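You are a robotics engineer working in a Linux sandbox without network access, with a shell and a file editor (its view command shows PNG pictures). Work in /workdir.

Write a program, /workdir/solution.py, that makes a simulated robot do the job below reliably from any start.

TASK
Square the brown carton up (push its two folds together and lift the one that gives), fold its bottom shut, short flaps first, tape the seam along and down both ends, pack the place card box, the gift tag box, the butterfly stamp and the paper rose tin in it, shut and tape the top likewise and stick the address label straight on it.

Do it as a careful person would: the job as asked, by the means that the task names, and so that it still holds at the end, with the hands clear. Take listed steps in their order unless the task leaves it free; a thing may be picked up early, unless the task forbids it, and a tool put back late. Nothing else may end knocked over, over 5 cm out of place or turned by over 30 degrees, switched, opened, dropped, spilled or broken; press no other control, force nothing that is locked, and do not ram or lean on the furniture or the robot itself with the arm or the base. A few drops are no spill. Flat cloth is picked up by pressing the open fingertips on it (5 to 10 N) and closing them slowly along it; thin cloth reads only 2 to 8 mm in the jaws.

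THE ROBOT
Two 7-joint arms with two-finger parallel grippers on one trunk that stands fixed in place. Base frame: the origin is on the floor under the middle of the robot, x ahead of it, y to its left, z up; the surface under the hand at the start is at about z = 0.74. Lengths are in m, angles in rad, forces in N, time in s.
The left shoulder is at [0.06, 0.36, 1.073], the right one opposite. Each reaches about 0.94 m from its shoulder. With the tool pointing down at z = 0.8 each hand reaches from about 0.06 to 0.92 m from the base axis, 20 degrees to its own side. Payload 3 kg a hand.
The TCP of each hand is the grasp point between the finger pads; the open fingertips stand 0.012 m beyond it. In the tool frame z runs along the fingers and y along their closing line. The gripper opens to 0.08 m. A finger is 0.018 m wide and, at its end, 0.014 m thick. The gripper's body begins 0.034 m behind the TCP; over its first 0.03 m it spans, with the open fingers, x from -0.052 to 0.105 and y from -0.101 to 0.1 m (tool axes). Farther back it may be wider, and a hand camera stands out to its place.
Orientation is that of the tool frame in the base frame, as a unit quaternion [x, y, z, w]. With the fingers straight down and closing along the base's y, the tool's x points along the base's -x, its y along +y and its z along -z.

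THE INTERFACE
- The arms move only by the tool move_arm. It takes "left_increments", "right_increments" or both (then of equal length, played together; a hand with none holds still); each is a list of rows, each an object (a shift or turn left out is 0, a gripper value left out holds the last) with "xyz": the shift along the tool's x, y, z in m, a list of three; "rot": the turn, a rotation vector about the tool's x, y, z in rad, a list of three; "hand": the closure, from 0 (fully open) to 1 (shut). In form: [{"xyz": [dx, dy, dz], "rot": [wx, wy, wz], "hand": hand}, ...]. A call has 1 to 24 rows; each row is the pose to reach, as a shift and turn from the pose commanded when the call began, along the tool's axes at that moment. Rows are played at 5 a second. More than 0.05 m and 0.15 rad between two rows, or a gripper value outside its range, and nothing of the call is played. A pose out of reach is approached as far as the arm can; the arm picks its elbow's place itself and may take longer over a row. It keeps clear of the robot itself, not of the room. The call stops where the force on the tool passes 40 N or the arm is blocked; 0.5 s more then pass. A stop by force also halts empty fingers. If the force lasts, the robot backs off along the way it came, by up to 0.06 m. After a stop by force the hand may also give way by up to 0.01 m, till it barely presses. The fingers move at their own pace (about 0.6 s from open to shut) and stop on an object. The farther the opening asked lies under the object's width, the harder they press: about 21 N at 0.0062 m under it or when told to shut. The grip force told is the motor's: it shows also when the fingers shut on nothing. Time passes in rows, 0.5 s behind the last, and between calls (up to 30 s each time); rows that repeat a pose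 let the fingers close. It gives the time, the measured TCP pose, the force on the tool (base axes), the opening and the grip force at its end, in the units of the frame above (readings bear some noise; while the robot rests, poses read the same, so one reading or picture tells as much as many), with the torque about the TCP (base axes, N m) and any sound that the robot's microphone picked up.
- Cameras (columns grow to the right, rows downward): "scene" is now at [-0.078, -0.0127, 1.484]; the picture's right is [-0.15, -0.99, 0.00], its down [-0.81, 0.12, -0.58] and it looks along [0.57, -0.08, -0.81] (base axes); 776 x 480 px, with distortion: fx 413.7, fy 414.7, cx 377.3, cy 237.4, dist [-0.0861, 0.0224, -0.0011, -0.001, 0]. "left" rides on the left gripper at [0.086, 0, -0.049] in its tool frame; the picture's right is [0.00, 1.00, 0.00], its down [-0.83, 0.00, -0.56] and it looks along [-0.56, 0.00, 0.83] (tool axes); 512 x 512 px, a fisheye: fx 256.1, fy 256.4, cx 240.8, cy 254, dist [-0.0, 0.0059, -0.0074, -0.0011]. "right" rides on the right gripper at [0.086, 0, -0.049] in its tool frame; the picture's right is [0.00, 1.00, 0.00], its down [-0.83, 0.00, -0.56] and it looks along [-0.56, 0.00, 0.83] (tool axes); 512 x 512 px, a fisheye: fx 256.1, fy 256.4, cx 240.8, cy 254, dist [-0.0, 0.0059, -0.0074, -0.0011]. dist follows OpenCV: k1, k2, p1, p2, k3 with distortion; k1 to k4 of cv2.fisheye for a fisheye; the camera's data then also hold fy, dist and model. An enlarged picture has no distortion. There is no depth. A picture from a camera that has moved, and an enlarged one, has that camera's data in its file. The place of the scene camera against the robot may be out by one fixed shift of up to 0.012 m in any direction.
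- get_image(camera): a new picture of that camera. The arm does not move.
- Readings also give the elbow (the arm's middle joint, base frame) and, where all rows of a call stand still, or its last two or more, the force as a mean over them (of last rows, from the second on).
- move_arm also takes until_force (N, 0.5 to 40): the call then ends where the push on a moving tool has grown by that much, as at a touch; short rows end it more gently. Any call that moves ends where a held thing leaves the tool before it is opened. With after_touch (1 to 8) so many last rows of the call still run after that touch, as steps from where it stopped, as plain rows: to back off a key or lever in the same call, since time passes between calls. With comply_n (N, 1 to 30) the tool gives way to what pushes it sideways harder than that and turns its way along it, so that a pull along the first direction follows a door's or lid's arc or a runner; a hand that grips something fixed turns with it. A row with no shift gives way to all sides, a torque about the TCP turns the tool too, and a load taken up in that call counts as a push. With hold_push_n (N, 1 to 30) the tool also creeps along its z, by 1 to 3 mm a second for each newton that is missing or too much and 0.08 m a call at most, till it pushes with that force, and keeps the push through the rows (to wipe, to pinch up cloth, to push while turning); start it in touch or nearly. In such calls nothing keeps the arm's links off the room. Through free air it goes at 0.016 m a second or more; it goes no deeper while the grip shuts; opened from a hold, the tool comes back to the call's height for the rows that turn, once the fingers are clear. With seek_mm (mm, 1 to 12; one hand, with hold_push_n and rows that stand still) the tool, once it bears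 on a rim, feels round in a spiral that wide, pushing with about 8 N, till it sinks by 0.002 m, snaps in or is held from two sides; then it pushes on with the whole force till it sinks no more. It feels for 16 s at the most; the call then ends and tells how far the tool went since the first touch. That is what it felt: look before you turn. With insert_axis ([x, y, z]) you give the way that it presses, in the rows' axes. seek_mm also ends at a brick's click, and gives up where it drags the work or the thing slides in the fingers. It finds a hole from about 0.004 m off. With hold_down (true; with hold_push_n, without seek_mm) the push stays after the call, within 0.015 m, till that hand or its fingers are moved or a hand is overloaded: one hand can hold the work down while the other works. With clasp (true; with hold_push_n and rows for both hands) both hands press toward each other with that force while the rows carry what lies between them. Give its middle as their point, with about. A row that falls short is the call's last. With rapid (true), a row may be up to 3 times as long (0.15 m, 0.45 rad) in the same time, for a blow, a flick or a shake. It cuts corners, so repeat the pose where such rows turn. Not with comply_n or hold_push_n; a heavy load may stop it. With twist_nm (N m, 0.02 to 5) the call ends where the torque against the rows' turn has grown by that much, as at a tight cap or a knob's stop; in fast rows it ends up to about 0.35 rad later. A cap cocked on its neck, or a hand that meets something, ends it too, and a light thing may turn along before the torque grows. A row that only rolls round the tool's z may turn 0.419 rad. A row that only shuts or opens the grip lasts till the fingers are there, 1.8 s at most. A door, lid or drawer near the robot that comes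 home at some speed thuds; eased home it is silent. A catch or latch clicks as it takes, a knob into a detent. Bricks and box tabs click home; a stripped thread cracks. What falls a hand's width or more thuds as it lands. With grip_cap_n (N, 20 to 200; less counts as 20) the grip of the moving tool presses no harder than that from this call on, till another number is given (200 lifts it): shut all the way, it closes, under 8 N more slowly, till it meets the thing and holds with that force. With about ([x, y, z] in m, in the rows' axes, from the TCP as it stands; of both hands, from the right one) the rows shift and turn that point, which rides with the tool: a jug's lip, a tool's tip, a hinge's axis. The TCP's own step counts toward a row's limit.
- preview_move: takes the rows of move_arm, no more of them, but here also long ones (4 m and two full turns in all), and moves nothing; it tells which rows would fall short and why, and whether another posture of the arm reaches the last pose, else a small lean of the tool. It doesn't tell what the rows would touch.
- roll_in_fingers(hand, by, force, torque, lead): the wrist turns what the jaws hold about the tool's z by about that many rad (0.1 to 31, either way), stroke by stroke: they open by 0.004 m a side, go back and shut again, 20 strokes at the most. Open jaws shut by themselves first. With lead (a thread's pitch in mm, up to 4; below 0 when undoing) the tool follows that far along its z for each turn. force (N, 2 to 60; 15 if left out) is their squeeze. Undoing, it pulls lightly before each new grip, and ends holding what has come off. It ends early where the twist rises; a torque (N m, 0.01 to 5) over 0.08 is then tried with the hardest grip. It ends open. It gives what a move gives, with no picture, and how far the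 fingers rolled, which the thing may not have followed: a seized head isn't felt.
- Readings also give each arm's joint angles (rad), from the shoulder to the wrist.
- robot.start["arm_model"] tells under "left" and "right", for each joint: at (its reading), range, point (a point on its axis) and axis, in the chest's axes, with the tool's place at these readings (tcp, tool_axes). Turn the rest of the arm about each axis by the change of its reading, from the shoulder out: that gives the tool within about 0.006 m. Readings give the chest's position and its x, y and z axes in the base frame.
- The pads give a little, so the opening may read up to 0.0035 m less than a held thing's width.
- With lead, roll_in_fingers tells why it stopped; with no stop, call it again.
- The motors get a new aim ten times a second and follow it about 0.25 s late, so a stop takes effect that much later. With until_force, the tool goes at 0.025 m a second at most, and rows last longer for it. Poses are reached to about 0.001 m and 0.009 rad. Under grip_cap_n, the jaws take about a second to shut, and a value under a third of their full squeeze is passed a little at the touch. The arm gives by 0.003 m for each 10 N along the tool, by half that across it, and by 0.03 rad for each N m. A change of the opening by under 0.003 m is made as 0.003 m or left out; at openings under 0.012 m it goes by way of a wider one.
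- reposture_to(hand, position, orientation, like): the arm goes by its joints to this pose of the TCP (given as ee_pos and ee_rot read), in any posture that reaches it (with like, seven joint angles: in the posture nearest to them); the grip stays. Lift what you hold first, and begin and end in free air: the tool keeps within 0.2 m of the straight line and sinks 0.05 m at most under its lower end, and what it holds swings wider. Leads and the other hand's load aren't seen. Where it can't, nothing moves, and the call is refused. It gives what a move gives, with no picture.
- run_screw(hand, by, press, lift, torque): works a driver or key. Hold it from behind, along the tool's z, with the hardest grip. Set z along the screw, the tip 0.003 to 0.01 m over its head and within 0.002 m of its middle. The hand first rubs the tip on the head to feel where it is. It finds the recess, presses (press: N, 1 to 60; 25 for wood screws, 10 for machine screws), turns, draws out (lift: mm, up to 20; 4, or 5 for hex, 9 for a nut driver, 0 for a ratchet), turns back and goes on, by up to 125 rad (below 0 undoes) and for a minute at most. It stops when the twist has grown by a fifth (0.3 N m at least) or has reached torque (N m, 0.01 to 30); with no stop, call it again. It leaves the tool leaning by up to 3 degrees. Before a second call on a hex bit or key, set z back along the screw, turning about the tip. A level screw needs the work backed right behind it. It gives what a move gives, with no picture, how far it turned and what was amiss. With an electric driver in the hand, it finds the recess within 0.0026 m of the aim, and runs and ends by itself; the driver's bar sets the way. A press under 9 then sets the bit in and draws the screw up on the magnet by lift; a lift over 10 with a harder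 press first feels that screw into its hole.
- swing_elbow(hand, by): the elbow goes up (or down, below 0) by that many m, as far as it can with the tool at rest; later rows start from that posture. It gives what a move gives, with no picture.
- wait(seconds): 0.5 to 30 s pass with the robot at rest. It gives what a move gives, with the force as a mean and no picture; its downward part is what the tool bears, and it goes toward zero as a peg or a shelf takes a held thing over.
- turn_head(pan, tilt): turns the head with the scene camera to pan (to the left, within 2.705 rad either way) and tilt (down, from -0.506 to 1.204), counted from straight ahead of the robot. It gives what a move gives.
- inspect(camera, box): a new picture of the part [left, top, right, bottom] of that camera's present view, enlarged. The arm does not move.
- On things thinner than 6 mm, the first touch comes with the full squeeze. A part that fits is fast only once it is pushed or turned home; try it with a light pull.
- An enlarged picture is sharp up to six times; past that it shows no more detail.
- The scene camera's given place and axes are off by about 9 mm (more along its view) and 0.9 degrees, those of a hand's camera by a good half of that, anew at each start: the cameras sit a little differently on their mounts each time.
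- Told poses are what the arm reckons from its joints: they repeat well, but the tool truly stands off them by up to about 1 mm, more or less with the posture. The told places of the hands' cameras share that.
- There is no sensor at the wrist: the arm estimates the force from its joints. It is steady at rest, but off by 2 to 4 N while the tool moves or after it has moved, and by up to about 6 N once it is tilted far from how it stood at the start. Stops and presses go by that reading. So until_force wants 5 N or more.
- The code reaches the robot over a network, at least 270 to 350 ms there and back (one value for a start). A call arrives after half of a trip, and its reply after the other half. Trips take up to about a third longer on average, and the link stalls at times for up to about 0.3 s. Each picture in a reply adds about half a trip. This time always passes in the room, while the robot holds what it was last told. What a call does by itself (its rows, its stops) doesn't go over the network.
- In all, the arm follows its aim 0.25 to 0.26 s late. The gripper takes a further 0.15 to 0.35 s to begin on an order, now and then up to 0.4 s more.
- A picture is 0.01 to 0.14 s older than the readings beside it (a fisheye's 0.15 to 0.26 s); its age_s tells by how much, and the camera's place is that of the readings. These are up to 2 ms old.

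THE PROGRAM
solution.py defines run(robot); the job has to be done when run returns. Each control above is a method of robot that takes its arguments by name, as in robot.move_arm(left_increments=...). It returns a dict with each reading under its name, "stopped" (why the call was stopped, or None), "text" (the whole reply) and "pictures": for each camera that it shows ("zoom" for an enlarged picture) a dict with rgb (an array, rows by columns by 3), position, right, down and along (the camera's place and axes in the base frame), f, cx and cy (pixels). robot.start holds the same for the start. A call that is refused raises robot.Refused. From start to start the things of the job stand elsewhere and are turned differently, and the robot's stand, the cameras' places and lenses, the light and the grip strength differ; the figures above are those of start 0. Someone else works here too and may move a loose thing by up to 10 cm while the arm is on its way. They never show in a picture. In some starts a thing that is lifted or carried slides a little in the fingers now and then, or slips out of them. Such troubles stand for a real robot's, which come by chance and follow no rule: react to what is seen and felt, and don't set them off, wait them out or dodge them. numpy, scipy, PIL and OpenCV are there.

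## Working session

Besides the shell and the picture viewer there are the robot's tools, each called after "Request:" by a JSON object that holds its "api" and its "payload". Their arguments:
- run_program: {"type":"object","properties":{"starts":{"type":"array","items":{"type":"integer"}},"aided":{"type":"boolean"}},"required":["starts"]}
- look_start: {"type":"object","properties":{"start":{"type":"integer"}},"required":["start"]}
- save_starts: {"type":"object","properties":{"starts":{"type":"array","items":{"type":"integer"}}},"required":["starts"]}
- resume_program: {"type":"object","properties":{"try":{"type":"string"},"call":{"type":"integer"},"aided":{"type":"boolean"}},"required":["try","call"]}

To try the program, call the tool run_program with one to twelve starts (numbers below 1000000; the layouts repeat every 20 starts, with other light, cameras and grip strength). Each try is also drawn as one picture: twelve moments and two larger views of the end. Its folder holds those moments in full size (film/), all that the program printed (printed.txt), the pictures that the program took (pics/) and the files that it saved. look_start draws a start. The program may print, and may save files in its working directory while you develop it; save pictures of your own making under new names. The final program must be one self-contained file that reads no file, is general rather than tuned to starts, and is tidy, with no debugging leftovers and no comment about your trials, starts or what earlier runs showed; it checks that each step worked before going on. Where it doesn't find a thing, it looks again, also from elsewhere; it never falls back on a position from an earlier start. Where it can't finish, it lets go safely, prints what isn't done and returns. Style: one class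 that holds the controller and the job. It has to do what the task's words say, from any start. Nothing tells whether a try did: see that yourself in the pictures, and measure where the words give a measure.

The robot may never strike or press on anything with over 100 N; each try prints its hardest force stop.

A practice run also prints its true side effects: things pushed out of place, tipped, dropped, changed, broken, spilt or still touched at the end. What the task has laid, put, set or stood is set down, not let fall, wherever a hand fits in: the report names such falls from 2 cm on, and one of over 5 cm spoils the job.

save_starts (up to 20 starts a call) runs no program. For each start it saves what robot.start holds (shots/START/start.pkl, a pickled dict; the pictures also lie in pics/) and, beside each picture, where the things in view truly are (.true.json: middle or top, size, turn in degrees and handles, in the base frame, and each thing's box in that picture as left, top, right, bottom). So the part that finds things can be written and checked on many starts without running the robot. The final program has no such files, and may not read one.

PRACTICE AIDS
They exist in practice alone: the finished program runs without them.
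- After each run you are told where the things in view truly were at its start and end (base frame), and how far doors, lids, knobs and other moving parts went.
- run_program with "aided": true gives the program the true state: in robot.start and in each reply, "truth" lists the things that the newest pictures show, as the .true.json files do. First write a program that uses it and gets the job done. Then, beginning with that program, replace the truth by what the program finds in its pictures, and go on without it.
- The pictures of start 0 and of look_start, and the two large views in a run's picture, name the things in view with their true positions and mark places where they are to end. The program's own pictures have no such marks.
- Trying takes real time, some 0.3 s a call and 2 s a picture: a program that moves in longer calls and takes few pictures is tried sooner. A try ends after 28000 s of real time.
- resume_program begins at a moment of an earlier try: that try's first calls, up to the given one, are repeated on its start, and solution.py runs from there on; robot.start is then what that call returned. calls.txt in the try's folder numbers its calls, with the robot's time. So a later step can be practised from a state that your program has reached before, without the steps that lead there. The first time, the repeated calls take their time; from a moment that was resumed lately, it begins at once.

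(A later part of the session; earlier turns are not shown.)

Request:
{"api": "run_program", "payload": {"starts": [247,258,249,236,240,241], "aided": true}}

```text
start 247: the program ran to its end; ended at 271 s after 114 calls; force stops 0; side effects: none; picture: runs/125_start247/film.png
truly, at the start (base frame, m): brown carton middle [0.51, 0.07, 0.742], turned -90.0 degrees; place card box middle [0.523, 0.368, 0.762], turned 101.0 degrees; brown carton inside top [0.465, 0.07, 0.818], turned -90.0 degrees; gift tag box middle [0.502, 0.46, 0.76], turned 101.0 degrees; butterfly stamp middle [0.653, 0.393, 0.759], turned 106.0 degrees; paper rose tin middle [0.635, 0.486, 0.762], turned 101.0 degrees; address label middle [0.544, -0.435, 0.815], turned -90.0 degrees; carton leaflet middle [0.83, -0.02, 0.873], turned -90.0 degrees; order board middle [0.575, 0.426, 0.743], turned 101.0 degrees; brown carton back top flap middle [0.599, -0.08, 0.751], turned to 0.0 degrees (shut 90.0, open 0.0); brown carton back wall middle [0.51, -0.08, 0.751], turned to 178.0 degrees (shut 90.0, open 0.0); red parcel tape gun middle [0.53, -0.29, 0.769], turned 0.0 degrees; brown carton front top flap middle [0.599, 0.07, 0.742], turned to 0.0 degrees (shut 90.0, open 0.0); brown carton left top flap middle [0.595, 0.105, 0.748], turned to 0.0 degrees (shut 90.0, open 0.0); brown carton back bottom flap middle [0.421, -0.08, 0.751], turned to 0.0 degrees (shut 90.0, open 0.0); brown carton left wall middle [0.51, 0.105, 0.748], turned to 2.0 degrees (shut 90.0, open 0.0)
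truly, at the end (base frame, m): brown carton middle [0.5, 0.053, 0.742], turned -90.0 degrees; place card box middle [0.523, 0.368, 0.762], turned 101.0 degrees; gift tag box middle [0.502, 0.46, 0.76], turned 101.0 degrees; butterfly stamp middle [0.653, 0.393, 0.759], turned 106.0 degrees; paper rose tin middle [0.635, 0.486, 0.762], turned 101.0 degrees; address label middle [0.544, -0.435, 0.815], turned -90.0 degrees; label feeder middle [0.57, -0.435, 0.777], turned -90.0 degrees; red parcel tape gun middle [0.53, -0.29, 0.769], turned 0.0 degrees; order board middle [0.575, 0.426, 0.743], turned 101.0 degrees; brown carton left top flap middle [0.586, 0.145, 0.817], turned to -0.0 degrees (shut 90.0, open 0.0); brown carton left wall middle [0.501, 0.146, 0.817], turned to 75.2 degrees (shut 90.0, open 0.0); brown carton left bottom flap middle [0.416, 0.146, 0.817], turned to -0.0 degrees (shut 90.0, open 0.0); brown carton right top flap middle [0.585, -0.078, 0.816], turned to 0.0 degrees (shut 90.0, open 0.0); brown carton right wall middle [0.5, -0.078, 0.816], turned to 75.2 degrees (shut 90.0, open 0.0); brown carton back top flap middle [0.589, 0.014, 0.89], turned to 0.0 degrees (shut 90.0, open 0.0); brown carton back wall middle [0.5, 0.015, 0.89], turned to 104.8 degrees (shut 90.0, open 0.0)
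truly, parts that move: brown carton back top flap turns from 90 (shut) to 0 (open) degrees: 0 at the start, 0 to 0 on the way, 0 at the end; brown carton back wall turns from 90 (shut) to 0 (open) degrees: 178 at the start, 45.7 to 178 on the way, 104.8 at the end; brown carton front top flap turns from 90 (shut) to 0 (open) degrees: 0 at the start, 0 to 0.9 on the way, 0.9 at the end; brown carton left top flap turns from 90 (shut) to 0 (open) degrees: 0 at the start, 0 to 0 on the way, -0 at the end; brown carton back bottom flap turns from 90 (shut) to 0 (open) degrees: 0 at the start, 0 to 0 on the way, 0 at the end; brown carton left wall turns from 90 (shut) to 0 (open) degrees: 2 at the start, 2 to 134.3 on the way, 75.2 at the end; brown carton right top flap turns from 90 (shut) to 0 (open) degrees: -0 at the start, -0 to -0 on the way, 0 at the end; brown carton right wall turns from 90 (shut) to 0 (open) degrees: 2 at the start, 2 to 75.2 on the way, 75.2 at the end

start 258: the program ran to its end; ended at 195 s after 83 calls; force stops 2, the hardest at 49 N; side effects: none; picture: runs/125_start258/film.png
truly, at the start (base frame, m): brown carton middle [0.452, 0.01, 0.742], turned -79.0 degrees; place card box middle [0.463, 0.24, 0.762], turned 148.0 degrees; brown carton inside top [0.408, 0.001, 0.818], turned -79.0 degrees; gift tag box middle [0.381, 0.287, 0.76], turned 148.0 degrees; butterfly stamp middle [0.533, 0.352, 0.759], turned 153.0 degrees; paper rose tin middle [0.453, 0.402, 0.762], turned 148.0 degrees; address label middle [0.501, -0.527, 0.815], turned -70.0 degrees; brown carton back wall middle [0.48, -0.137, 0.751], turned to 178.0 degrees (shut 90.0, open 0.0); brown carton back top flap middle [0.567, -0.12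, 0.751], turned to 0.0 degrees (shut 90.0, open 0.0); brown carton back bottom flap middle [0.393, -0.154, 0.751], turned to 0.0 degrees (shut 90.0, open 0.0); brown carton left wall middle [0.445, 0.044, 0.748], turned to 2.0 degrees (shut 90.0, open 0.0); brown carton front top flap middle [0.539, 0.027, 0.742], turned to 0.0 degrees (shut 90.0, open 0.0); brown carton left top flap middle [0.528, 0.06, 0.748], turned to 0.0 degrees (shut 90.0, open 0.0); brown carton front bottom flap middle [0.364, -0.007, 0.742], turned to 0.0 degrees (shut 90.0, open 0.0); brown carton left bottom flap middle [0.362, 0.028, 0.748], turned to 0.0 degrees (shut 90.0, open 0.0); order board middle [0.456, 0.318, 0.743], turned 148.0 degrees
truly, at the end (base frame, m): brown carton middle [0.465, -0.077, 0.743], turned -95.0 degrees; place card box middle [0.463, 0.24, 0.762], turned 148.0 degrees; brown carton inside top [0.418, -0.073, 0.819], turned -95.0 degrees; gift tag box middle [0.381, 0.287, 0.76], turned 148.0 degrees; butterfly stamp middle [0.533, 0.352, 0.759], turned 153.0 degrees; paper rose tin middle [0.453, 0.402, 0.762], turned 148.0 degrees; address label middle [0.501, -0.527, 0.815], turned -70.0 degrees; red parcel tape gun middle [0.578, -0.332, 0.769], turned 0.0 degrees; brown carton back top flap middle [0.54, -0.22, 0.812], turned to -1.3 degrees (shut 90.0, open 0.0); label feeder middle [0.526, -0.518, 0.777], turned -70.0 degrees; brown carton right top flap middle [0.534, -0.262, 0.778], turned to 2.6 degrees (shut 90.0, open 0.0); brown carton back wall middle [0.451, -0.213, 0.809], turned to 155.8 degrees (shut 90.0, open 0.0); brown carton right wall middle [0.449, -0.256, 0.774], turned to 24.2 degrees (shut 90.0, open 0.0); order board middle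 [0.456, 0.318, 0.743], turned 148.0 degrees; brown carton back bottom flap middle [0.363, -0.206, 0.807], turned to -1.3 degrees (shut 90.0, open 0.0); brown carton right bottom flap middle [0.364, -0.248, 0.772], turned to 1.3 degrees (shut 90.0, open 0.0)
truly, parts that move: brown carton back wall turns from 90 (shut) to 0 (open) degrees: 178 at the start, 72.9 to 178 on the way, 155.8 at the end; brown carton back top flap turns from 90 (shut) to 0 (open) degrees: 0 at the start, -7.5 to 0.1 on the way, -1.3 at the end; brown carton back bottom flap turns from 90 (shut) to 0 (open) degrees: 0 at the start, -2.5 to 0.1 on the way, -1.3 at the end; brown carton left wall turns from 90 (shut) to 0 (open) degrees: 2 at the start, 2 to 107.1 on the way, 24.2 at the end; brown carton front top flap turns from 90 (shut) to 0 (open) degrees: 0 at the start, 0 to 0.1 on the way, 0.1 at the end; brown carton left top flap turns from 90 (shut) to 0 (open) degrees: 0 at the start, 0 to 0 on the way, 0 at the end; brown carton front bottom flap turns from 90 (shut) to 0 (open) degrees: 0 at the start, 0 to 6.7 on the way, 2.4 at the end; brown carton left bottom flap turns from 90 (shut) to 0 (open) degrees: 0 at the start, -5.9 to 0 on the way, -1.3 at the end

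start 249: the program ran to its end; ended at 314 s after 127 calls; force stops 0; side effects: none; picture: runs/125_start249/film.png
truly, at the start (base frame, m): brown carton middle [0.539, 0.087, 0.742], turned -99.0 degrees; place card box middle [0.575, 0.316, 0.762], turned 173.0 degrees; brown carton inside top [0.495, 0.094, 0.818], turned -99.0 degrees; gift tag box middle [0.481, 0.324, 0.76], turned 173.0 degrees; butterfly stamp middle [0.591, 0.447, 0.759], turned 178.0 degrees; paper rose tin middle [0.497, 0.458, 0.762], turned 173.0 degrees; address label middle [0.521, -0.459, 0.815], turned -68.0 degrees; brown carton back wall middle [0.515, -0.061, 0.751], turned to 178.0 degrees (shut 90.0, open 0.0); brown carton back bottom flap middle [0.427, -0.047, 0.751], turned to 0.0 degrees (shut 90.0, open 0.0); order board middle [0.536, 0.383, 0.743], turned 173.0 degrees; brown carton back top flap middle [0.603, -0.075, 0.751], turned to 0.0 degrees (shut 90.0, open 0.0); brown carton front bottom flap middle [0.451, 0.101, 0.742], turned to 0.0 degrees (shut 90.0, open 0.0); brown carton left wall middle [0.545, 0.121, 0.748], turned to 2.0 degrees (shut 90.0, open 0.0); brown carton left bottom flap middle [0.461, 0.135, 0.748], turned to 0.0 degrees (shut 90.0, open 0.0); red parcel tape gun middle [0.536, -0.279, 0.769], turned 3.0 degrees; brown carton front top flap middle [0.627, 0.073, 0.742], turned to 0.0 degrees (shut 90.0, open 0.0)
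truly, at the end (base frame, m): brown carton middle [0.458, 0.038, 0.742], turned -89.0 degrees; place card box middle [0.575, 0.316, 0.762], turned 173.0 degrees; gift tag box middle [0.481, 0.325, 0.76], turned 173.0 degrees; butterfly stamp middle [0.591, 0.447, 0.759], turned 178.0 degrees; paper rose tin middle [0.497, 0.458, 0.762], turned 173.0 degrees; address label middle [0.521, -0.459, 0.815], turned -68.0 degrees; label feeder middle [0.545, -0.449, 0.777], turned -68.0 degrees; red parcel tape gun middle [0.536, -0.279, 0.769], turned 3.0 degrees; order board middle [0.536, 0.383, 0.743], turned 173.0 degrees; brown carton left top flap middle [0.541, 0.133, 0.817], turned to 0.0 degrees (shut 90.0, open 0.0); brown carton left wall middle [0.456, 0.131, 0.817], turned to 75.1 degrees (shut 90.0, open 0.0); brown carton right top flap middle [0.546, -0.091, 0.816], turned to 0.1 degrees (shut 90.0, open 0.0); brown carton right wall middle [0.461, -0.093, 0.816], turned to 75.1 degrees (shut 90.0, open 0.0); carton leaflet middle [0.795, 0.107, 0.873], turned -99.0 degrees; brown carton left bottom flap middle [0.371, 0.128, 0.817], turned to 0.0 degrees (shut 90.0, open 0.0); brown carton back top flap middle [0.548, 0.002, 0.89], turned to 0.0 degrees (shut 90.0, open 0.0)
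truly, parts that move: brown carton back wall turns from 90 (shut) to 0 (open) degrees: 178 at the start, 45.7 to 178 on the way, 104.9 at the end; brown carton back bottom flap turns from 90 (shut) to 0 (open) degrees: 0 at the start, 0 to 0 on the way, 0 at the end; brown carton back top flap turns from 90 (shut) to 0 (open) degrees: 0 at the start, 0 to 0 on the way, 0 at the end; brown carton front bottom flap turns from 90 (shut) to 0 (open) degrees: 0 at the start, 0 to 0.1 on the way, 0.1 at the end; brown carton left wall turns from 90 (shut) to 0 (open) degrees: 2 at the start, 2 to 134.3 on the way, 75.1 at the end; brown carton left bottom flap turns from 90 (shut) to 0 (open) degrees: 0 at the start, 0 to 0 on the way, 0 at the end; brown carton front top flap turns from 90 (shut) to 0 (open) degrees: 0 at the start, 0 to 0.1 on the way, 0.1 at the end; brown carton left top flap turns from 90 (shut) to 0 (open) degrees: 0 at the start, 0 to 0 on the way, 0 at the end

start 236: the program ran to its end; ended at 374 s after 168 calls; force stops 0; side effects: none; picture: runs/125_start236/film.png
truly, at the start (base frame, m): brown carton middle [0.51, 0.17, 0.742], turned -90.0 degrees; place card box middle [0.686, 0.567, 0.762], turned -45.0 degrees; brown carton inside top [0.465, 0.17, 0.818], turned -90.0 degrees; gift tag box middle [0.755, 0.503, 0.76], turned -45.0 degrees; butterfly stamp middle [0.593, 0.473, 0.759], turned -40.0 degrees; paper rose tin middle [0.66, 0.407, 0.762], turned -45.0 degrees; address label middle [0.544, -0.335, 0.815], turned -90.0 degrees; brown carton back wall middle [0.51, 0.02, 0.751], turned to 178.0 degrees (shut 90.0, open 0.0); brown carton back bottom flap middle [0.421, 0.02, 0.751], turned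 to 0.0 degrees (shut 90.0, open 0.0); brown carton right bottom flap middle [0.425, -0.015, 0.744], turned to -0.0 degrees (shut 90.0, open 0.0); brown carton back top flap middle [0.599, 0.02, 0.751], turned to 0.0 degrees (shut 90.0, open 0.0); brown carton front bottom flap middle [0.421, 0.17, 0.742], turned to 0.0 degrees (shut 90.0, open 0.0); brown carton left wall middle [0.51, 0.205, 0.748], turned to 2.0 degrees (shut 90.0, open 0.0); brown carton left bottom flap middle [0.425, 0.205, 0.748], turned to 0.0 degrees (shut 90.0, open 0.0); brown carton front top flap middle [0.599, 0.17, 0.742], turned to 0.0 degrees (shut 90.0, open 0.0); brown carton left top flap middle [0.595, 0.205, 0.748], turned to 0.0 degrees (shut 90.0, open 0.0)
truly, at the end (base frame, m): brown carton middle [0.498, 0.145, 0.742], turned -91.0 degrees; place card box middle [0.686, 0.567, 0.762], turned -45.0 degrees; gift tag box middle [0.755, 0.503, 0.76], turned -45.0 degrees; butterfly stamp middle [0.593, 0.473, 0.759], turned -40.0 degrees; paper rose tin middle [0.66, 0.407, 0.762], turned -45.0 degrees; address label middle [0.544, -0.335, 0.815], turned -90.0 degrees; label feeder middle [0.57, -0.335, 0.777], turned -90.0 degrees; brown carton left top flap middle [0.585, 0.234, 0.816], turned to 0.2 degrees (shut 90.0, open 0.0); brown carton left wall middle [0.5, 0.237, 0.816], turned to 74.3 degrees (shut 90.0, open 0.0); brown carton back top flap middle [0.585, 0.102, 0.89], turned to 0.3 degrees (shut 90.0, open 0.0); order board middle [0.676, 0.49, 0.743], turned -45.0 degrees; brown carton left bottom flap middle [0.415, 0.239, 0.816], turned to -0.0 degrees (shut 90.0, open 0.0); brown carton back wall middle [0.497, 0.105, 0.89], turned to 105.7 degrees (shut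 90.0, open 0.0); red parcel tape gun middle [0.53, -0.191, 0.769], turned -1.0 degrees; brown carton back bottom flap middle [0.408, 0.107, 0.89], turned to 0.2 degrees (shut 90.0, open 0.0); brown carton front top flap middle [0.586, 0.143, 0.742], turned to 0.1 degrees (shut 90.0, open 0.0)
truly, parts that move: brown carton back wall turns from 90 (shut) to 0 (open) degrees: 178 at the start, 46.1 to 178 on the way, 105.7 at the end; brown carton back bottom flap turns from 90 (shut) to 0 (open) degrees: 0 at the start, 0 to 0.2 on the way, 0.2 at the end; brown carton right bottom flap turns from 90 (shut) to 0 (open) degrees: -0 at the start, -0 to 0.1 on the way, 0.1 at the end; brown carton back top flap turns from 90 (shut) to 0 (open) degrees: 0 at the start, 0 to 0.3 on the way, 0.3 at the end; brown carton front bottom flap turns from 90 (shut) to 0 (open) degrees: 0 at the start, 0 to 0.4 on the way, 0.2 at the end; brown carton left wall turns from 90 (shut) to 0 (open) degrees: 2 at the start, 2 to 133.9 on the way, 74.3 at the end; brown carton left bottom flap turns from 90 (shut) to 0 (open) degrees: 0 at the start, 0 to 0.6 on the way, -0 at the end; brown carton front top flap turns from 90 (shut) to 0 (open) degrees: 0 at the start, 0 to 0.1 on the way, 0.1 at the end

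start 240: the program ran to its end; ended at 331 s after 142 calls; force stops 0; side effects: none; picture: runs/125_start240/film.png
truly, at the start (base frame, m): brown carton middle [0.365, 0.015, 0.742], turned -88.0 degrees; place card box middle [0.489, 0.374, 0.762], turned -8.0 degrees; brown carton inside top [0.32, 0.013, 0.818], turned -88.0 degrees; gift tag box middle [0.582, 0.364, 0.76], turned -8.0 degrees; butterfly stamp middle [0.471, 0.243, 0.759], turned -3.0 degrees; paper rose tin middle [0.564, 0.23, 0.762], turned -8.0 degrees; address label middle [0.44, -0.511, 0.815], turned -108.0 degrees; order board middle [0.527, 0.306, 0.743], turned -8.0 degrees; brown carton back top flap middle [0.458, -0.132, 0.751], turned to 0.0 degrees (shut 90.0, open 0.0); brown carton front top flap middle [0.453, 0.017, 0.742], turned to 0.0 degrees (shut 90.0, open 0.0); brown carton back wall middle [0.369, -0.135, 0.751], turned to 178.0 degrees (shut 90.0, open 0.0); brown carton left top flap middle [0.448, 0.052, 0.748], turned to 0.0 degrees (shut 90.0, open 0.0); carton leaflet middle [0.714, -0.139, 0.873], turned -89.0 degrees; brown carton left wall middle [0.363, 0.05, 0.748], turned to 2.0 degrees (shut 90.0, open 0.0); brown carton back bottom flap middle [0.28, -0.138, 0.751], turned to 0.0 degrees (shut 90.0, open 0.0); red parcel tape gun middle [0.404, -0.316, 0.769], turned 3.0 degrees
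truly, at the end (base frame, m): brown carton middle [0.437, -0.032, 0.742], turned -93.0 degrees; place card box middle [0.489, 0.374, 0.762], turned -8.0 degrees; brown carton inside top [0.392, -0.029, 0.818], turned -93.0 degrees; gift tag box middle [0.582, 0.364, 0.76], turned -8.0 degrees; butterfly stamp middle [0.471, 0.243, 0.759], turned -3.0 degrees; paper rose tin middle [0.564, 0.23, 0.762], turned -8.0 degrees; address label middle [0.44, -0.511, 0.815], turned -108.0 degrees; red parcel tape gun middle [0.536, -0.339, 0.769], turned -9.0 degrees; label feeder middle [0.464, -0.519, 0.777], turned -108.0 degrees; order board middle [0.527, 0.306, 0.743], turned -8.0 degrees; brown carton right top flap middle [0.514, -0.168, 0.815], turned to 0.1 degrees (shut 90.0, open 0.0); brown carton back top flap middle [0.523, -0.076, 0.89], turned to 0.0 degrees (shut 90.0, open 0.0); carton leaflet middle [0.722, -0.136, 0.873], turned -87.0 degrees; brown carton right wall middle [0.429, -0.163, 0.816], turned to 74.8 degrees (shut 90.0, open 0.0); brown carton back wall middle [0.434, -0.071, 0.89], turned to 105.2 degrees (shut 90.0, open 0.0); brown carton left top flap middle [0.527, 0.055, 0.817], turned to 0.1 degrees (shut 90.0, open 0.0)
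truly, parts that move: brown carton back top flap turns from 90 (shut) to 0 (open) degrees: 0 at the start, 0 to 0 on the way, 0 at the end; brown carton front top flap turns from 90 (shut) to 0 (open) degrees: 0 at the start, 0 to 0.2 on the way, 0.1 at the end; brown carton back wall turns from 90 (shut) to 0 (open) degrees: 178 at the start, 45.8 to 178 on the way, 105.2 at the end; brown carton left top flap turns from 90 (shut) to 0 (open) degrees: 0 at the start, 0 to 0.1 on the way, 0.1 at the end; brown carton left wall turns from 90 (shut) to 0 (open) degrees: 2 at the start, 2 to 134.2 on the way, 74.8 at the end; brown carton back bottom flap turns from 90 (shut) to 0 (open) degrees: 0 at the start, 0 to 0 on the way, 0 at the end; brown carton right top flap turns from 90 (shut) to 0 (open) degrees: -0 at the start, -0 to 0.1 on the way, 0.1 at the end; brown carton right wall turns from 90 (shut) to 0 (open) degrees: 2 at the start, 2 to 101.5 on the way, 74.8 at the end

start 241: the program ran to its end; ended at 280 s after 106 calls; force stops 2, the hardest at 41 N; side effects: none; picture: runs/125_start241/film.png
truly, at the start (base frame, m): brown carton middle [0.48, 0.11, 0.742], turned -83.0 degrees; place card box middle [0.428, 0.484, 0.762], turned 32.0 degrees; brown carton inside top [0.436, 0.104, 0.818], turned -83.0 degrees; gift tag box middle [0.506, 0.536, 0.76], turned 32.0 degrees; butterfly stamp middle [0.497, 0.372, 0.759], turned 37.0 degrees; paper rose tin middle [0.577, 0.421, 0.762], turned 32.0 degrees; address label middle [0.504, -0.39, 0.815], turned -130.0 degrees; brown carton back bottom flap middle [0.411, -0.05, 0.751], turned to 0.0 degrees (shut 90.0, open 0.0); order board middle [0.5, 0.456, 0.743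], turned 32.0 degrees; brown carton back wall middle [0.499, -0.039, 0.751], turned to 178.0 degrees (shut 90.0, open 0.0); brown carton front bottom flap middle [0.392, 0.099, 0.742], turned to 0.0 degrees (shut 90.0, open 0.0); red parcel tape gun middle [0.475, -0.22, 0.769], turned 0.0 degrees; brown carton left bottom flap middle [0.392, 0.134, 0.748], turned to 0.0 degrees (shut 90.0, open 0.0); brown carton back top flap middle [0.587, -0.028, 0.751], turned to 0.0 degrees (shut 90.0, open 0.0); brown carton left wall middle [0.476, 0.145, 0.748], turned to 2.0 degrees (shut 90.0, open 0.0); brown carton front top flap middle [0.568, 0.121, 0.742], turned to 0.0 degrees (shut 90.0, open 0.0)
truly, at the end (base frame, m): brown carton middle [0.418, 0.157, 0.742], turned -88.0 degrees; place card box middle [0.428, 0.484, 0.762], turned 32.0 degrees; brown carton inside top [0.374, 0.155, 0.818], turned -88.0 degrees; gift tag box middle [0.506, 0.536, 0.76], turned 32.0 degrees; butterfly stamp middle [0.497, 0.372, 0.759], turned 37.0 degrees; paper rose tin middle [0.577, 0.421, 0.762], turned 32.0 degrees; address label middle [0.504, -0.39, 0.815], turned -130.0 degrees; label feeder middle [0.524, -0.406, 0.777], turned -130.0 degrees; order board middle [0.5, 0.456, 0.743], turned 32.0 degrees; brown carton left top flap middle [0.501, 0.206, 0.782], turned to 0.3 degrees (shut 90.0, open 0.0); red parcel tape gun middle [0.475, -0.22, 0.769], turned 0.0 degrees; brown carton left wall middle [0.416, 0.202, 0.782], turned to 29.6 degrees (shut 90.0, open 0.0); brown carton front top flap middle [0.507, 0.16, 0.742], turned to 0.0 degrees (shut 90.0, open 0.0); brown carton left bottom flap middle [0.332, 0.199, 0.782], turned to -0.0 degrees (shut 90.0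, open 0.0)
truly, parts that move: brown carton back bottom flap turns from 90 (shut) to 0 (open) degrees: 0 at the start, 0 to 0 on the way, 0 at the end; brown carton back wall turns from 90 (shut) to 0 (open) degrees: 178 at the start, 70 to 178 on the way, 150.4 at the end; brown carton front bottom flap turns from 90 (shut) to 0 (open) degrees: 0 at the start, 0 to 0.2 on the way, 0.2 at the end; brown carton left bottom flap turns from 90 (shut) to 0 (open) degrees: 0 at the start, 0 to 0 on the way, -0 at the end; brown carton back top flap turns from 90 (shut) to 0 (open) degrees: 0 at the start, 0 to 0 on the way, 0 at the end; brown carton left wall turns from 90 (shut) to 0 (open) degrees: 2 at the start, 2 to 110 on the way, 29.6 at the end; brown carton front top flap turns from 90 (shut) to 0 (open) degrees: 0 at the start, -0.1 to 0.1 on the way, 0 at the end; brown carton left top flap turns from 90 (shut) to 0 (open) degrees: 0 at the start, 0 to 0.4 on the way, 0.3 at the end
```

```bash
cd /workdir; for r in runs/125_*; do echo $r; grep -E "gape|SEAT|^== 2|FAIL|Trouble|STOP|^mode" $r/log.txt | grep -v -E "q -?[0-2]\.[0-9]$" | cut -c1-150 | tr '\n' ';' | sed 's/  gape//g'; echo; done
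```

```text
runs/125_start236
 2.5 q 17.2; 2.5 q 4.9;  SEAT moved 0.8;mode 0;Trouble: injected.; 2.8 q 20.5; 2.8 q 7.2;  SEAT moved 0.4;== 2 square the carton up: call 168 t 373 [ 0.498  0.115  0.74  -1.914] rw74 carton 0.1 -9.7 -0.9;
runs/125_start240
 2.5 q 19.7; 2.5 q 5.2;  SEAT moved 0.2;mode 2;Trouble: the carton is not to be seen.; 8.2 q 20.4; 8.2 q 8.0;  SEAT moved 0.2;== 2 square the carton up: call 142 t 331 [ 0.435 -0.062  0.74  -4.426] rw74 carton -0.1 -10.4 -1.4;
runs/125_start241
 2.5 q 21.5; 2.5 q 7.9;  SEAT moved 0.5;mode 2;  #48 STOP stopped in row 11 (right hand): the force on the tool passed its limit at 41 N (the readings are from after the stop); t ['square_up', 'pla;Trouble: stopped in row 11 (right hand): the force on the tool passed its limit at 41 N (the readings are from after the stop); the commanded pose is ;  #59 STOP stopped in row 5 (right hand): the force on the tool passed its limit at 40 N (the readings are from after the stop); th ['flatten', 'play';Trouble: stopped in row 5 (right hand): the force on the tool passed its limit at 40 N (the readings are from after the stop); the commanded pose is n; 10.0 q 15.2;  SEAT moved 4.5;Trouble: the fingertips have slipped off the edge of the wall.;FAILED at call 105 RuntimeError('gave up: square the carton up') [];
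runs/125_start247
 2.5 q 16.9; 2.5 q 5.4;  SEAT moved 2.0;mode 2;Trouble: the carton is not to be seen.; 8.5 q 16.3; 8.5 q 5.9;  SEAT moved 0.2;== 2 square the carton up: call 114 t 270 [ 0.499  0.026  0.74  -1.125] rw75 carton -1.3 -7.8 -1.1;
runs/125_start249
 2.5 q 20.8; 2.5 q 6.8;  SEAT moved 0.4;mode 2;Trouble: the carton is not to be seen.; 8.5 q 15.5; 8.5 q 5.5;  SEAT moved 0.2;== 2 square the carton up: call 127 t 313 [ 0.461  0.008  0.74  -0.043] rw75 carton 2.8 -10.5 -1.0;
runs/125_start258
 2.5 q 19.4; 2.5 q 8.1;  SEAT moved 0.0;mode 1;Trouble: injected late.;  #66 STOP stopped in row 5 (right hand): the force on the tool passed its limit at 47 N (the readings are from after the stop); th ['flatten', 'play';Trouble: stopped in row 5 (right hand): the force on the tool passed its limit at 47 N (the readings are from after the stop); the commanded pose is n;  #76 STOP stopped in row 5 (right hand): the force on the tool passed its limit at 49 N (the readings are from after the stop); th ['flatten', 'play';Trouble: stopped in row 5 (right hand): the force on the tool passed its limit at 49 N (the readings are from after the stop); the commanded pose is n;FAILED at call 82 RuntimeError('gave up: square the carton up') [];
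```

```bash
cd /workdir; ls src dev | head -100; wc -l src/*; grep -n "def " src/40_carton.py
```

```text
dev:
base.py
e1.py
e10.py
e11.py
e12.py
e13.py
e14.py
e15.py
e16.py
e17.py
e18.py
e19.py
e2.py
e20.py
e21.py
e22.py
e23.py
e24.py
e25.py
e26.py
e27.py
e28.py
e3.py
e30.py
e31.py
e32.py
e4.py
e5.py
e6.py
e7.py
e8.py
e9.py
final_a.py
final_b.py
gun.py
harness.py
src_ctx11
src_ctx12
src_ctx13
src_ctx14
src_ctx15
src_ctx16
src_ctx17
src_ctx18
src_ctx9
via.py
x1.py
x2.py
x3.py
x30.py
x31.py
x32.py
x33.py
x34.py
x35.py
x36.py
x37.py
x38.py
x39.py
x4.py
x40.py
x41.py
x42.py
x43.py
x44.py
x5.py

src:
00_head.py
10_move.py
20_see.py
22_find.py
25_room.py
30_poses.py
40_carton.py
50_tape.py
60_pack.py
70_label.py
90_run.py
   291 src/00_head.py
   236 src/10_move.py
    87 src/20_see.py
   181 src/22_find.py
    77 src/25_room.py
   140 src/30_poses.py
   277 src/40_carton.py
   270 src/50_tape.py
   105 src/60_pack.py
    76 src/70_label.py
    73 src/90_run.py
  1813 total
3:    def play(self, place, *steps, **options):
6:    def hover(self, place, step, height, gap, onward=()):
17:    def approach(self, name, step, height, gap, onward=()):
32:    def squaring_place(self, things, tolerance=0.0):
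50:    def make_room(self):
58:    def slide_flat(self, tolerance):
74:    def squeeze(self, place):
78:    def flatten(self):
89:    def reach_folds(self, gape):
101:    def open_folds(self, most):
122:    def square_up(self):
142:    def leave(self, place, shapes, doubt=0.014):
149:    def station(self, mid, *steps):
168:    def roll_over(self, hold, goal, shapes):
170:        def rolling(start):
188:    def stand_up(self):
195:    def lay_down(self):
206:    def set_upright(self):
210:    def turn_on(self, mid, diagonal, yaw, onward):
214:        def turning(start):
232:    def fold_short_flaps(self, hinge, most):
244:    def fold_long_flaps(self, hinge, spread):
258:    def fold_flaps(self, mid, spread):
266:    def spread_flaps(self):
```

```bash
cd /workdir; sed -n 1,200p src/40_carton.py
```

```text
    # ------------------------------------------------------------------ squaring up and turning over

    def play(self, place, *steps, **options):
        return self.move(*course(place, steps), **options)

    def hover(self, place, step, height, gap, onward=()):
        """Comes down to some way above a step, in a posture in which the arms can take it and the onward ones."""
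        goal = placed(place, shifted(step, height * Z))
        aloft = max([1.05] + [TABLE + corners[:, 2].max() + 0.11 for corners in self.shapes])
        above = overhead(goal, aloft)
        self.rise(goal, aloft)
        for hand in goal:
            steps = [other for other in (goal, placed(place, step), *onward) if hand in other]
            self.prepare(hand, above[hand], [*steps, overhead(steps[-1])])
        self.move(above, above, goal, gap=gap)

    def approach(self, name, step, height, gap, onward=()):
        """Hovers over a thing and looks whether it is still there; if not, finds it anew and comes again."""
        hidden = False
        for _ in range(4):
            place = self.places[name]
            self.hover(place, step, height, gap, onward)
            shows = self.see(name, self.look('scene', place), shown=0.5)
            if apart(self.places[name], place) < 0.014 and (shows or hidden):
                self.places[name] = place
                return place
            self.rest()
            self.places[name] = place
            hidden = apart(self.find(name), place) < 0.014
        raise RuntimeError(f'the {name} does not stay in one place')

    def squaring_place(self, things, tolerance=0.0):
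        """Where the hands have most room and reach to square the carton up, and that room.

        It is the carton's own place if that nearly does."""
        place = self.places['flat carton']
        places = self.grid(place, np.arange(-10, 11) * 0.01, np.arange(-16, 17) * 0.005, np.arange(-9, 10) * 5)
        hands = self.swept(self.squaring())
        whole, walls = block(*BULK['flat carton'][0][:4], 0, count=10), block(-0.07, 0.07, -0.26, 0.11, 0, count=3)
        room = np.min([self.room(hands, places, things), self.room_to_slide(whole, place, places, things),
                       self.room(self.beads(walls), places, ['table edge'])], axis=0)
        strain = (np.maximum(np.abs(places[:, 3] - 4) - 14, 0) / 500
                  + np.maximum(np.abs(places[:, 0] - 0.51) - 0.09, 0) / 4
                  + self.cramp([shifted(self.clasp(STAND_UP, 0, 0.03), -0.08 * Y)], places, 0.36) / 4)
        way = apart(places, place)
        merit = np.minimum(room, 0.013) - strain - 0.03 * way
        best = way.argmin() if merit[way.argmin()] > merit.max() - tolerance else merit.argmax()
        return places[best], room[best]

    def make_room(self):
        """Slides the gun aside if it is too near the carton for the one hand or too near the shoulder for the other."""
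        things = self.around_carton()
        cramp = self.cramp([self.at_gun(*GUN_HELD)], self.places['gun'][None], GUN_SPAN)
        if self.squaring_place(things)[1] < 0.003 or cramp > 0.03:
            work = self.swept(course(self.squaring_place(things - {'gun'})[0], self.squaring()))
            self.slide_gun(lambda: self.gun_stand([self.at_gun(*GUN_HELD)], 'flat carton', work=work))

    def slide_flat(self, tolerance):
        """Slides the flat carton to where it is best squared up."""
        for _ in range(3):
            place, goal = self.places['flat carton'], self.squaring_place(self.around_carton(), tolerance)[0]
            if apart(goal, place) == 0:
                return
            there = self.approach('flat carton', self.on_flat(0.0125), 0.07, 0, [placed(goal, self.on_flat(0.0085))])
            if apart(there, place) == 0:
                self.play(place, self.on_flat(0.017), pace=0.02)
                self.play(place, self.on_flat(0.0085), pace=0.003)
                self.play(goal, self.on_flat(0.0085), pace=0.005)
                self.shift(SIDE, 0.02 * Z, pace=0.01)
                self.rest()
                self.places['flat carton'], tolerance = goal, 0.008
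                self.find('flat carton')

    def squeeze(self, place):
        """How hard the two hands press toward each other."""
        return (self.force('left') - self.force('right')) @ heading(place[3] + 90) / 2

    def flatten(self):
        """Presses a carton that has sprung back half open flat again, following its top round the creases."""
        steps = [shifted({'right': self.at_folds(angle, 0, 0)['right']}, (0, 0.13, 0.0037))
                 for angle in range(72, -1, -12)]
        place = self.places['flat carton']
        self.hover(place, steps[0], 0.03, 0, course(place, steps))
        self.play(place, *steps, pace=0.008, dwell=20)
        self.shift(['right'], 0.05 * Z, pace=0.01)
        self.rest()
        self.find('flat carton')

    def reach_folds(self, gape):
        """Brings the fingertips down beside the two folds of the flat carton, and tells its place."""
        for attempt in range(4):
            self.slide_flat(0.008 if attempt else 0.003)
            place, steps = self.places['flat carton'], self.raising(gape)
            onward = course(place, steps + self.overbending())
            if apart(self.approach('flat carton', steps[0], 0.07, 0.048, onward), place) == 0:
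                self.play(place, shifted(steps[0], 0.015 * Z), pace=0.03)
                self.play(place, steps[0], pace=0.004)
                return place
        raise RuntimeError('the flat carton does not stay in one place')

    def open_folds(self, most):
        """Pushes the folds together and lifts the right one, lower each time until the fingertips catch its crease.

        most is the angle by which the carton may gape."""
        place = self.reach_folds(most)
        free = self.squeeze(place)
        for gape in np.arange(most, 1, -0.3):
            steps = self.raising(gape)
            self.play(place, steps[1], pace=0.005)
            self.play(place, *steps[2:4], pace=0.005)
            if self.squeeze(place) - free > 7:
                self.opened = True
                self.play(place, *steps[4:6], pace=0.005)
                if self.squeeze(place) - free < 13:
                    return place
                self.play(place, *steps[4::-1], pace=0.005)
                break
            again = shifted({'right': self.raising(gape - 0.3)[0]['right']}, -0.007 * Y)
            self.play(place, shifted(again, 0.02 * Z), again, pace=0.01)
        raise RuntimeError('the right fold does not give')

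    def square_up(self):
        """Opens the flat carton and bends its walls on past upright, as the card springs back."""
        if self.opened:
            self.flatten()
        place, steps = self.open_folds(10 if self.opened else 2.5), self.raising()
        self.play(place, *steps[6:8], pace=0.01)
        before, down_the_wall = self.pose('right')[0], (turn(Z, place[3]) * turn(X, -52)).apply(Y)
        self.shift(['right'], 0.004 * down_the_wall, pace=0.002)
        if (self.pose('right')[0] - before) @ down_the_wall > 0.002:
            raise RuntimeError('the fingertips have slipped off the edge of the wall')
        self.play(place, *steps[8:], pace=0.01)
        left = {'left': steps[-1]['left']}
        self.play(place, shifted(left, (0, 0.02, 0.002)), pace=0.004)
        self.play(place, shifted(left, (0, 0.04, 0.04)), shifted(left, (0, 0.1, 0.2)))
        self.play(place, *self.overbending()[:6], pace=0.01)
        self.play(place, *self.overbending()[6:], pace=0.01)
        self.shift(['right'], 0.02 * Z, pace=0.006)
        self.shift(['right'], 0.1 * Z - 0.05 * Y, roughly=True)
        self.leave(np.append(spot(place, (0, -0.08, 0)), place[3]), lying(BOTTOM_UP, 87, 83, 79, 75), 0)

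    def leave(self, place, shapes, doubt=0.014):
        """Takes the hands away and looks whether the carton has the place and one of the shapes that it should."""
        self.rest()
        self.places['carton'], self.shapes = place, shapes
        if apart(self.find('carton'), place) < doubt:
            self.places['carton'] = place

    def station(self, mid, *steps):
        """The place with the most room to fold and tape the carton at, and to take these steps too."""
        top = mid + LID
        turning = [placed(np.array([0, 0, 0, yaw]), self.at_corners(diagonal, top - 0.025, 0.02))
                   for diagonal, yaws in ((1, (0, 50, 100)), (-1, (-80, -40, 0))) for yaw in yaws]
        folding = [self.beside_long_flaps(mid + HINGE, SPREAD if mid == UPRIGHT else 0)]
        taping = [self.with_roller(0.113, top, 50), self.with_roller(0.13, top - 0.055, 80)]
        places = self.grid(np.array([0, 0, TABLE, -15]), np.arange(0.4, 0.585, 0.005), np.arange(-0.07, 0.24, 0.005), 0)
        things = self.around_carton()
        room = np.min([self.room(self.swept(turning + folding + list(steps)), places, things),
                       self.room(self.swept(taping), places, things - {'gun'}),
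                       self.room(self.beads(disc(0, 0, 0.137, 0, count=48)), places, things),
                       self.room(self.beads(disc(0, 0, 0.118, 0)), places, ['table edge'])], axis=0)
        if mid == UPRIGHT:
            room = np.min([room] + [self.grasps(name, places)[1].max(0) + 0.004 for name in GOODS], axis=0)
        strain = (0.05 * np.linalg.norm(places[:, :2] - (0.51, 0.05), axis=1)
                  + (self.cramp(turning, places, 0.35) + self.cramp(steps, places, 0.25)) / 4)
        return self.roomiest(places, room, strain)

    def roll_over(self, hold, goal, shapes):
        """Clasps the carton by its end walls, rolls it by a quarter turn away from the robot and sets it down."""
        def rolling(start):
            return [placed(start + (goal - start) * angle / 90, self.clasp(hold, angle, -0.0035, 0.025))
                    for angle in range(0, 91, 6)]

        leaving = course(goal, [self.clasp(hold, 90, *row) for row in ((0.015, 0), (0.02, 0.06), (0.04, 0.12))])
        place = self.approach('carton', self.clasp(hold, 0, 0.03), 0.06, 0.04, rolling(self.places['carton']) + leaving)
        self.play(place, self.clasp(hold, 0, 0.02), pace=0.012)
        free = self.squeeze(place)
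        self.play(place, self.clasp(hold, 0, -0.0035), pace=0.004)
        if self.squeeze(place) - free < 2.5:
            raise RuntimeError('the carton is not between the hands')
        self.move(rolling(place)[0], pace=0.008)
        self.move(*rolling(place)[1:])
        self.play(goal, self.clasp(hold, 90, -0.0035), pace=0.004)
        for step, pace in zip(leaving, (0.005, 0.03, 0.045)):
            self.move(step, pace=pace)
        self.leave(goal, shapes)

    def stand_up(self):
        gun = self.places['gun']
        self.places['gun'] = self.gun_stand([self.at_gun(*GUN_HELD)])
        self.places['site'] = self.station(BOTTOM_UP, self.clasp(STAND_UP, 90, 0.015), self.clasp(LAY_DOWN, 0, 0.015))
        self.places['gun'] = gun
        self.roll_over(STAND_UP, self.places['site'], standing(BOTTOM_UP, 0, True))

    def lay_down(self):
        places = self.grid(self.places['carton'], np.arange(-8, 13) * 0.01, np.arange(-8, 9) * 0.01,
                           np.arange(-2, 7) * 5)
        steps = [self.clasp(LAY_DOWN, 90, 0.015), self.clasp(SET_UPRIGHT, 0, 0.015)]
        room = np.min([self.room(self.swept(steps), places, self.around_carton()),
                       self.room(self.beads(block(-0.127, 0.053, -END, END, 0)), places, self.around_carton()),
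```

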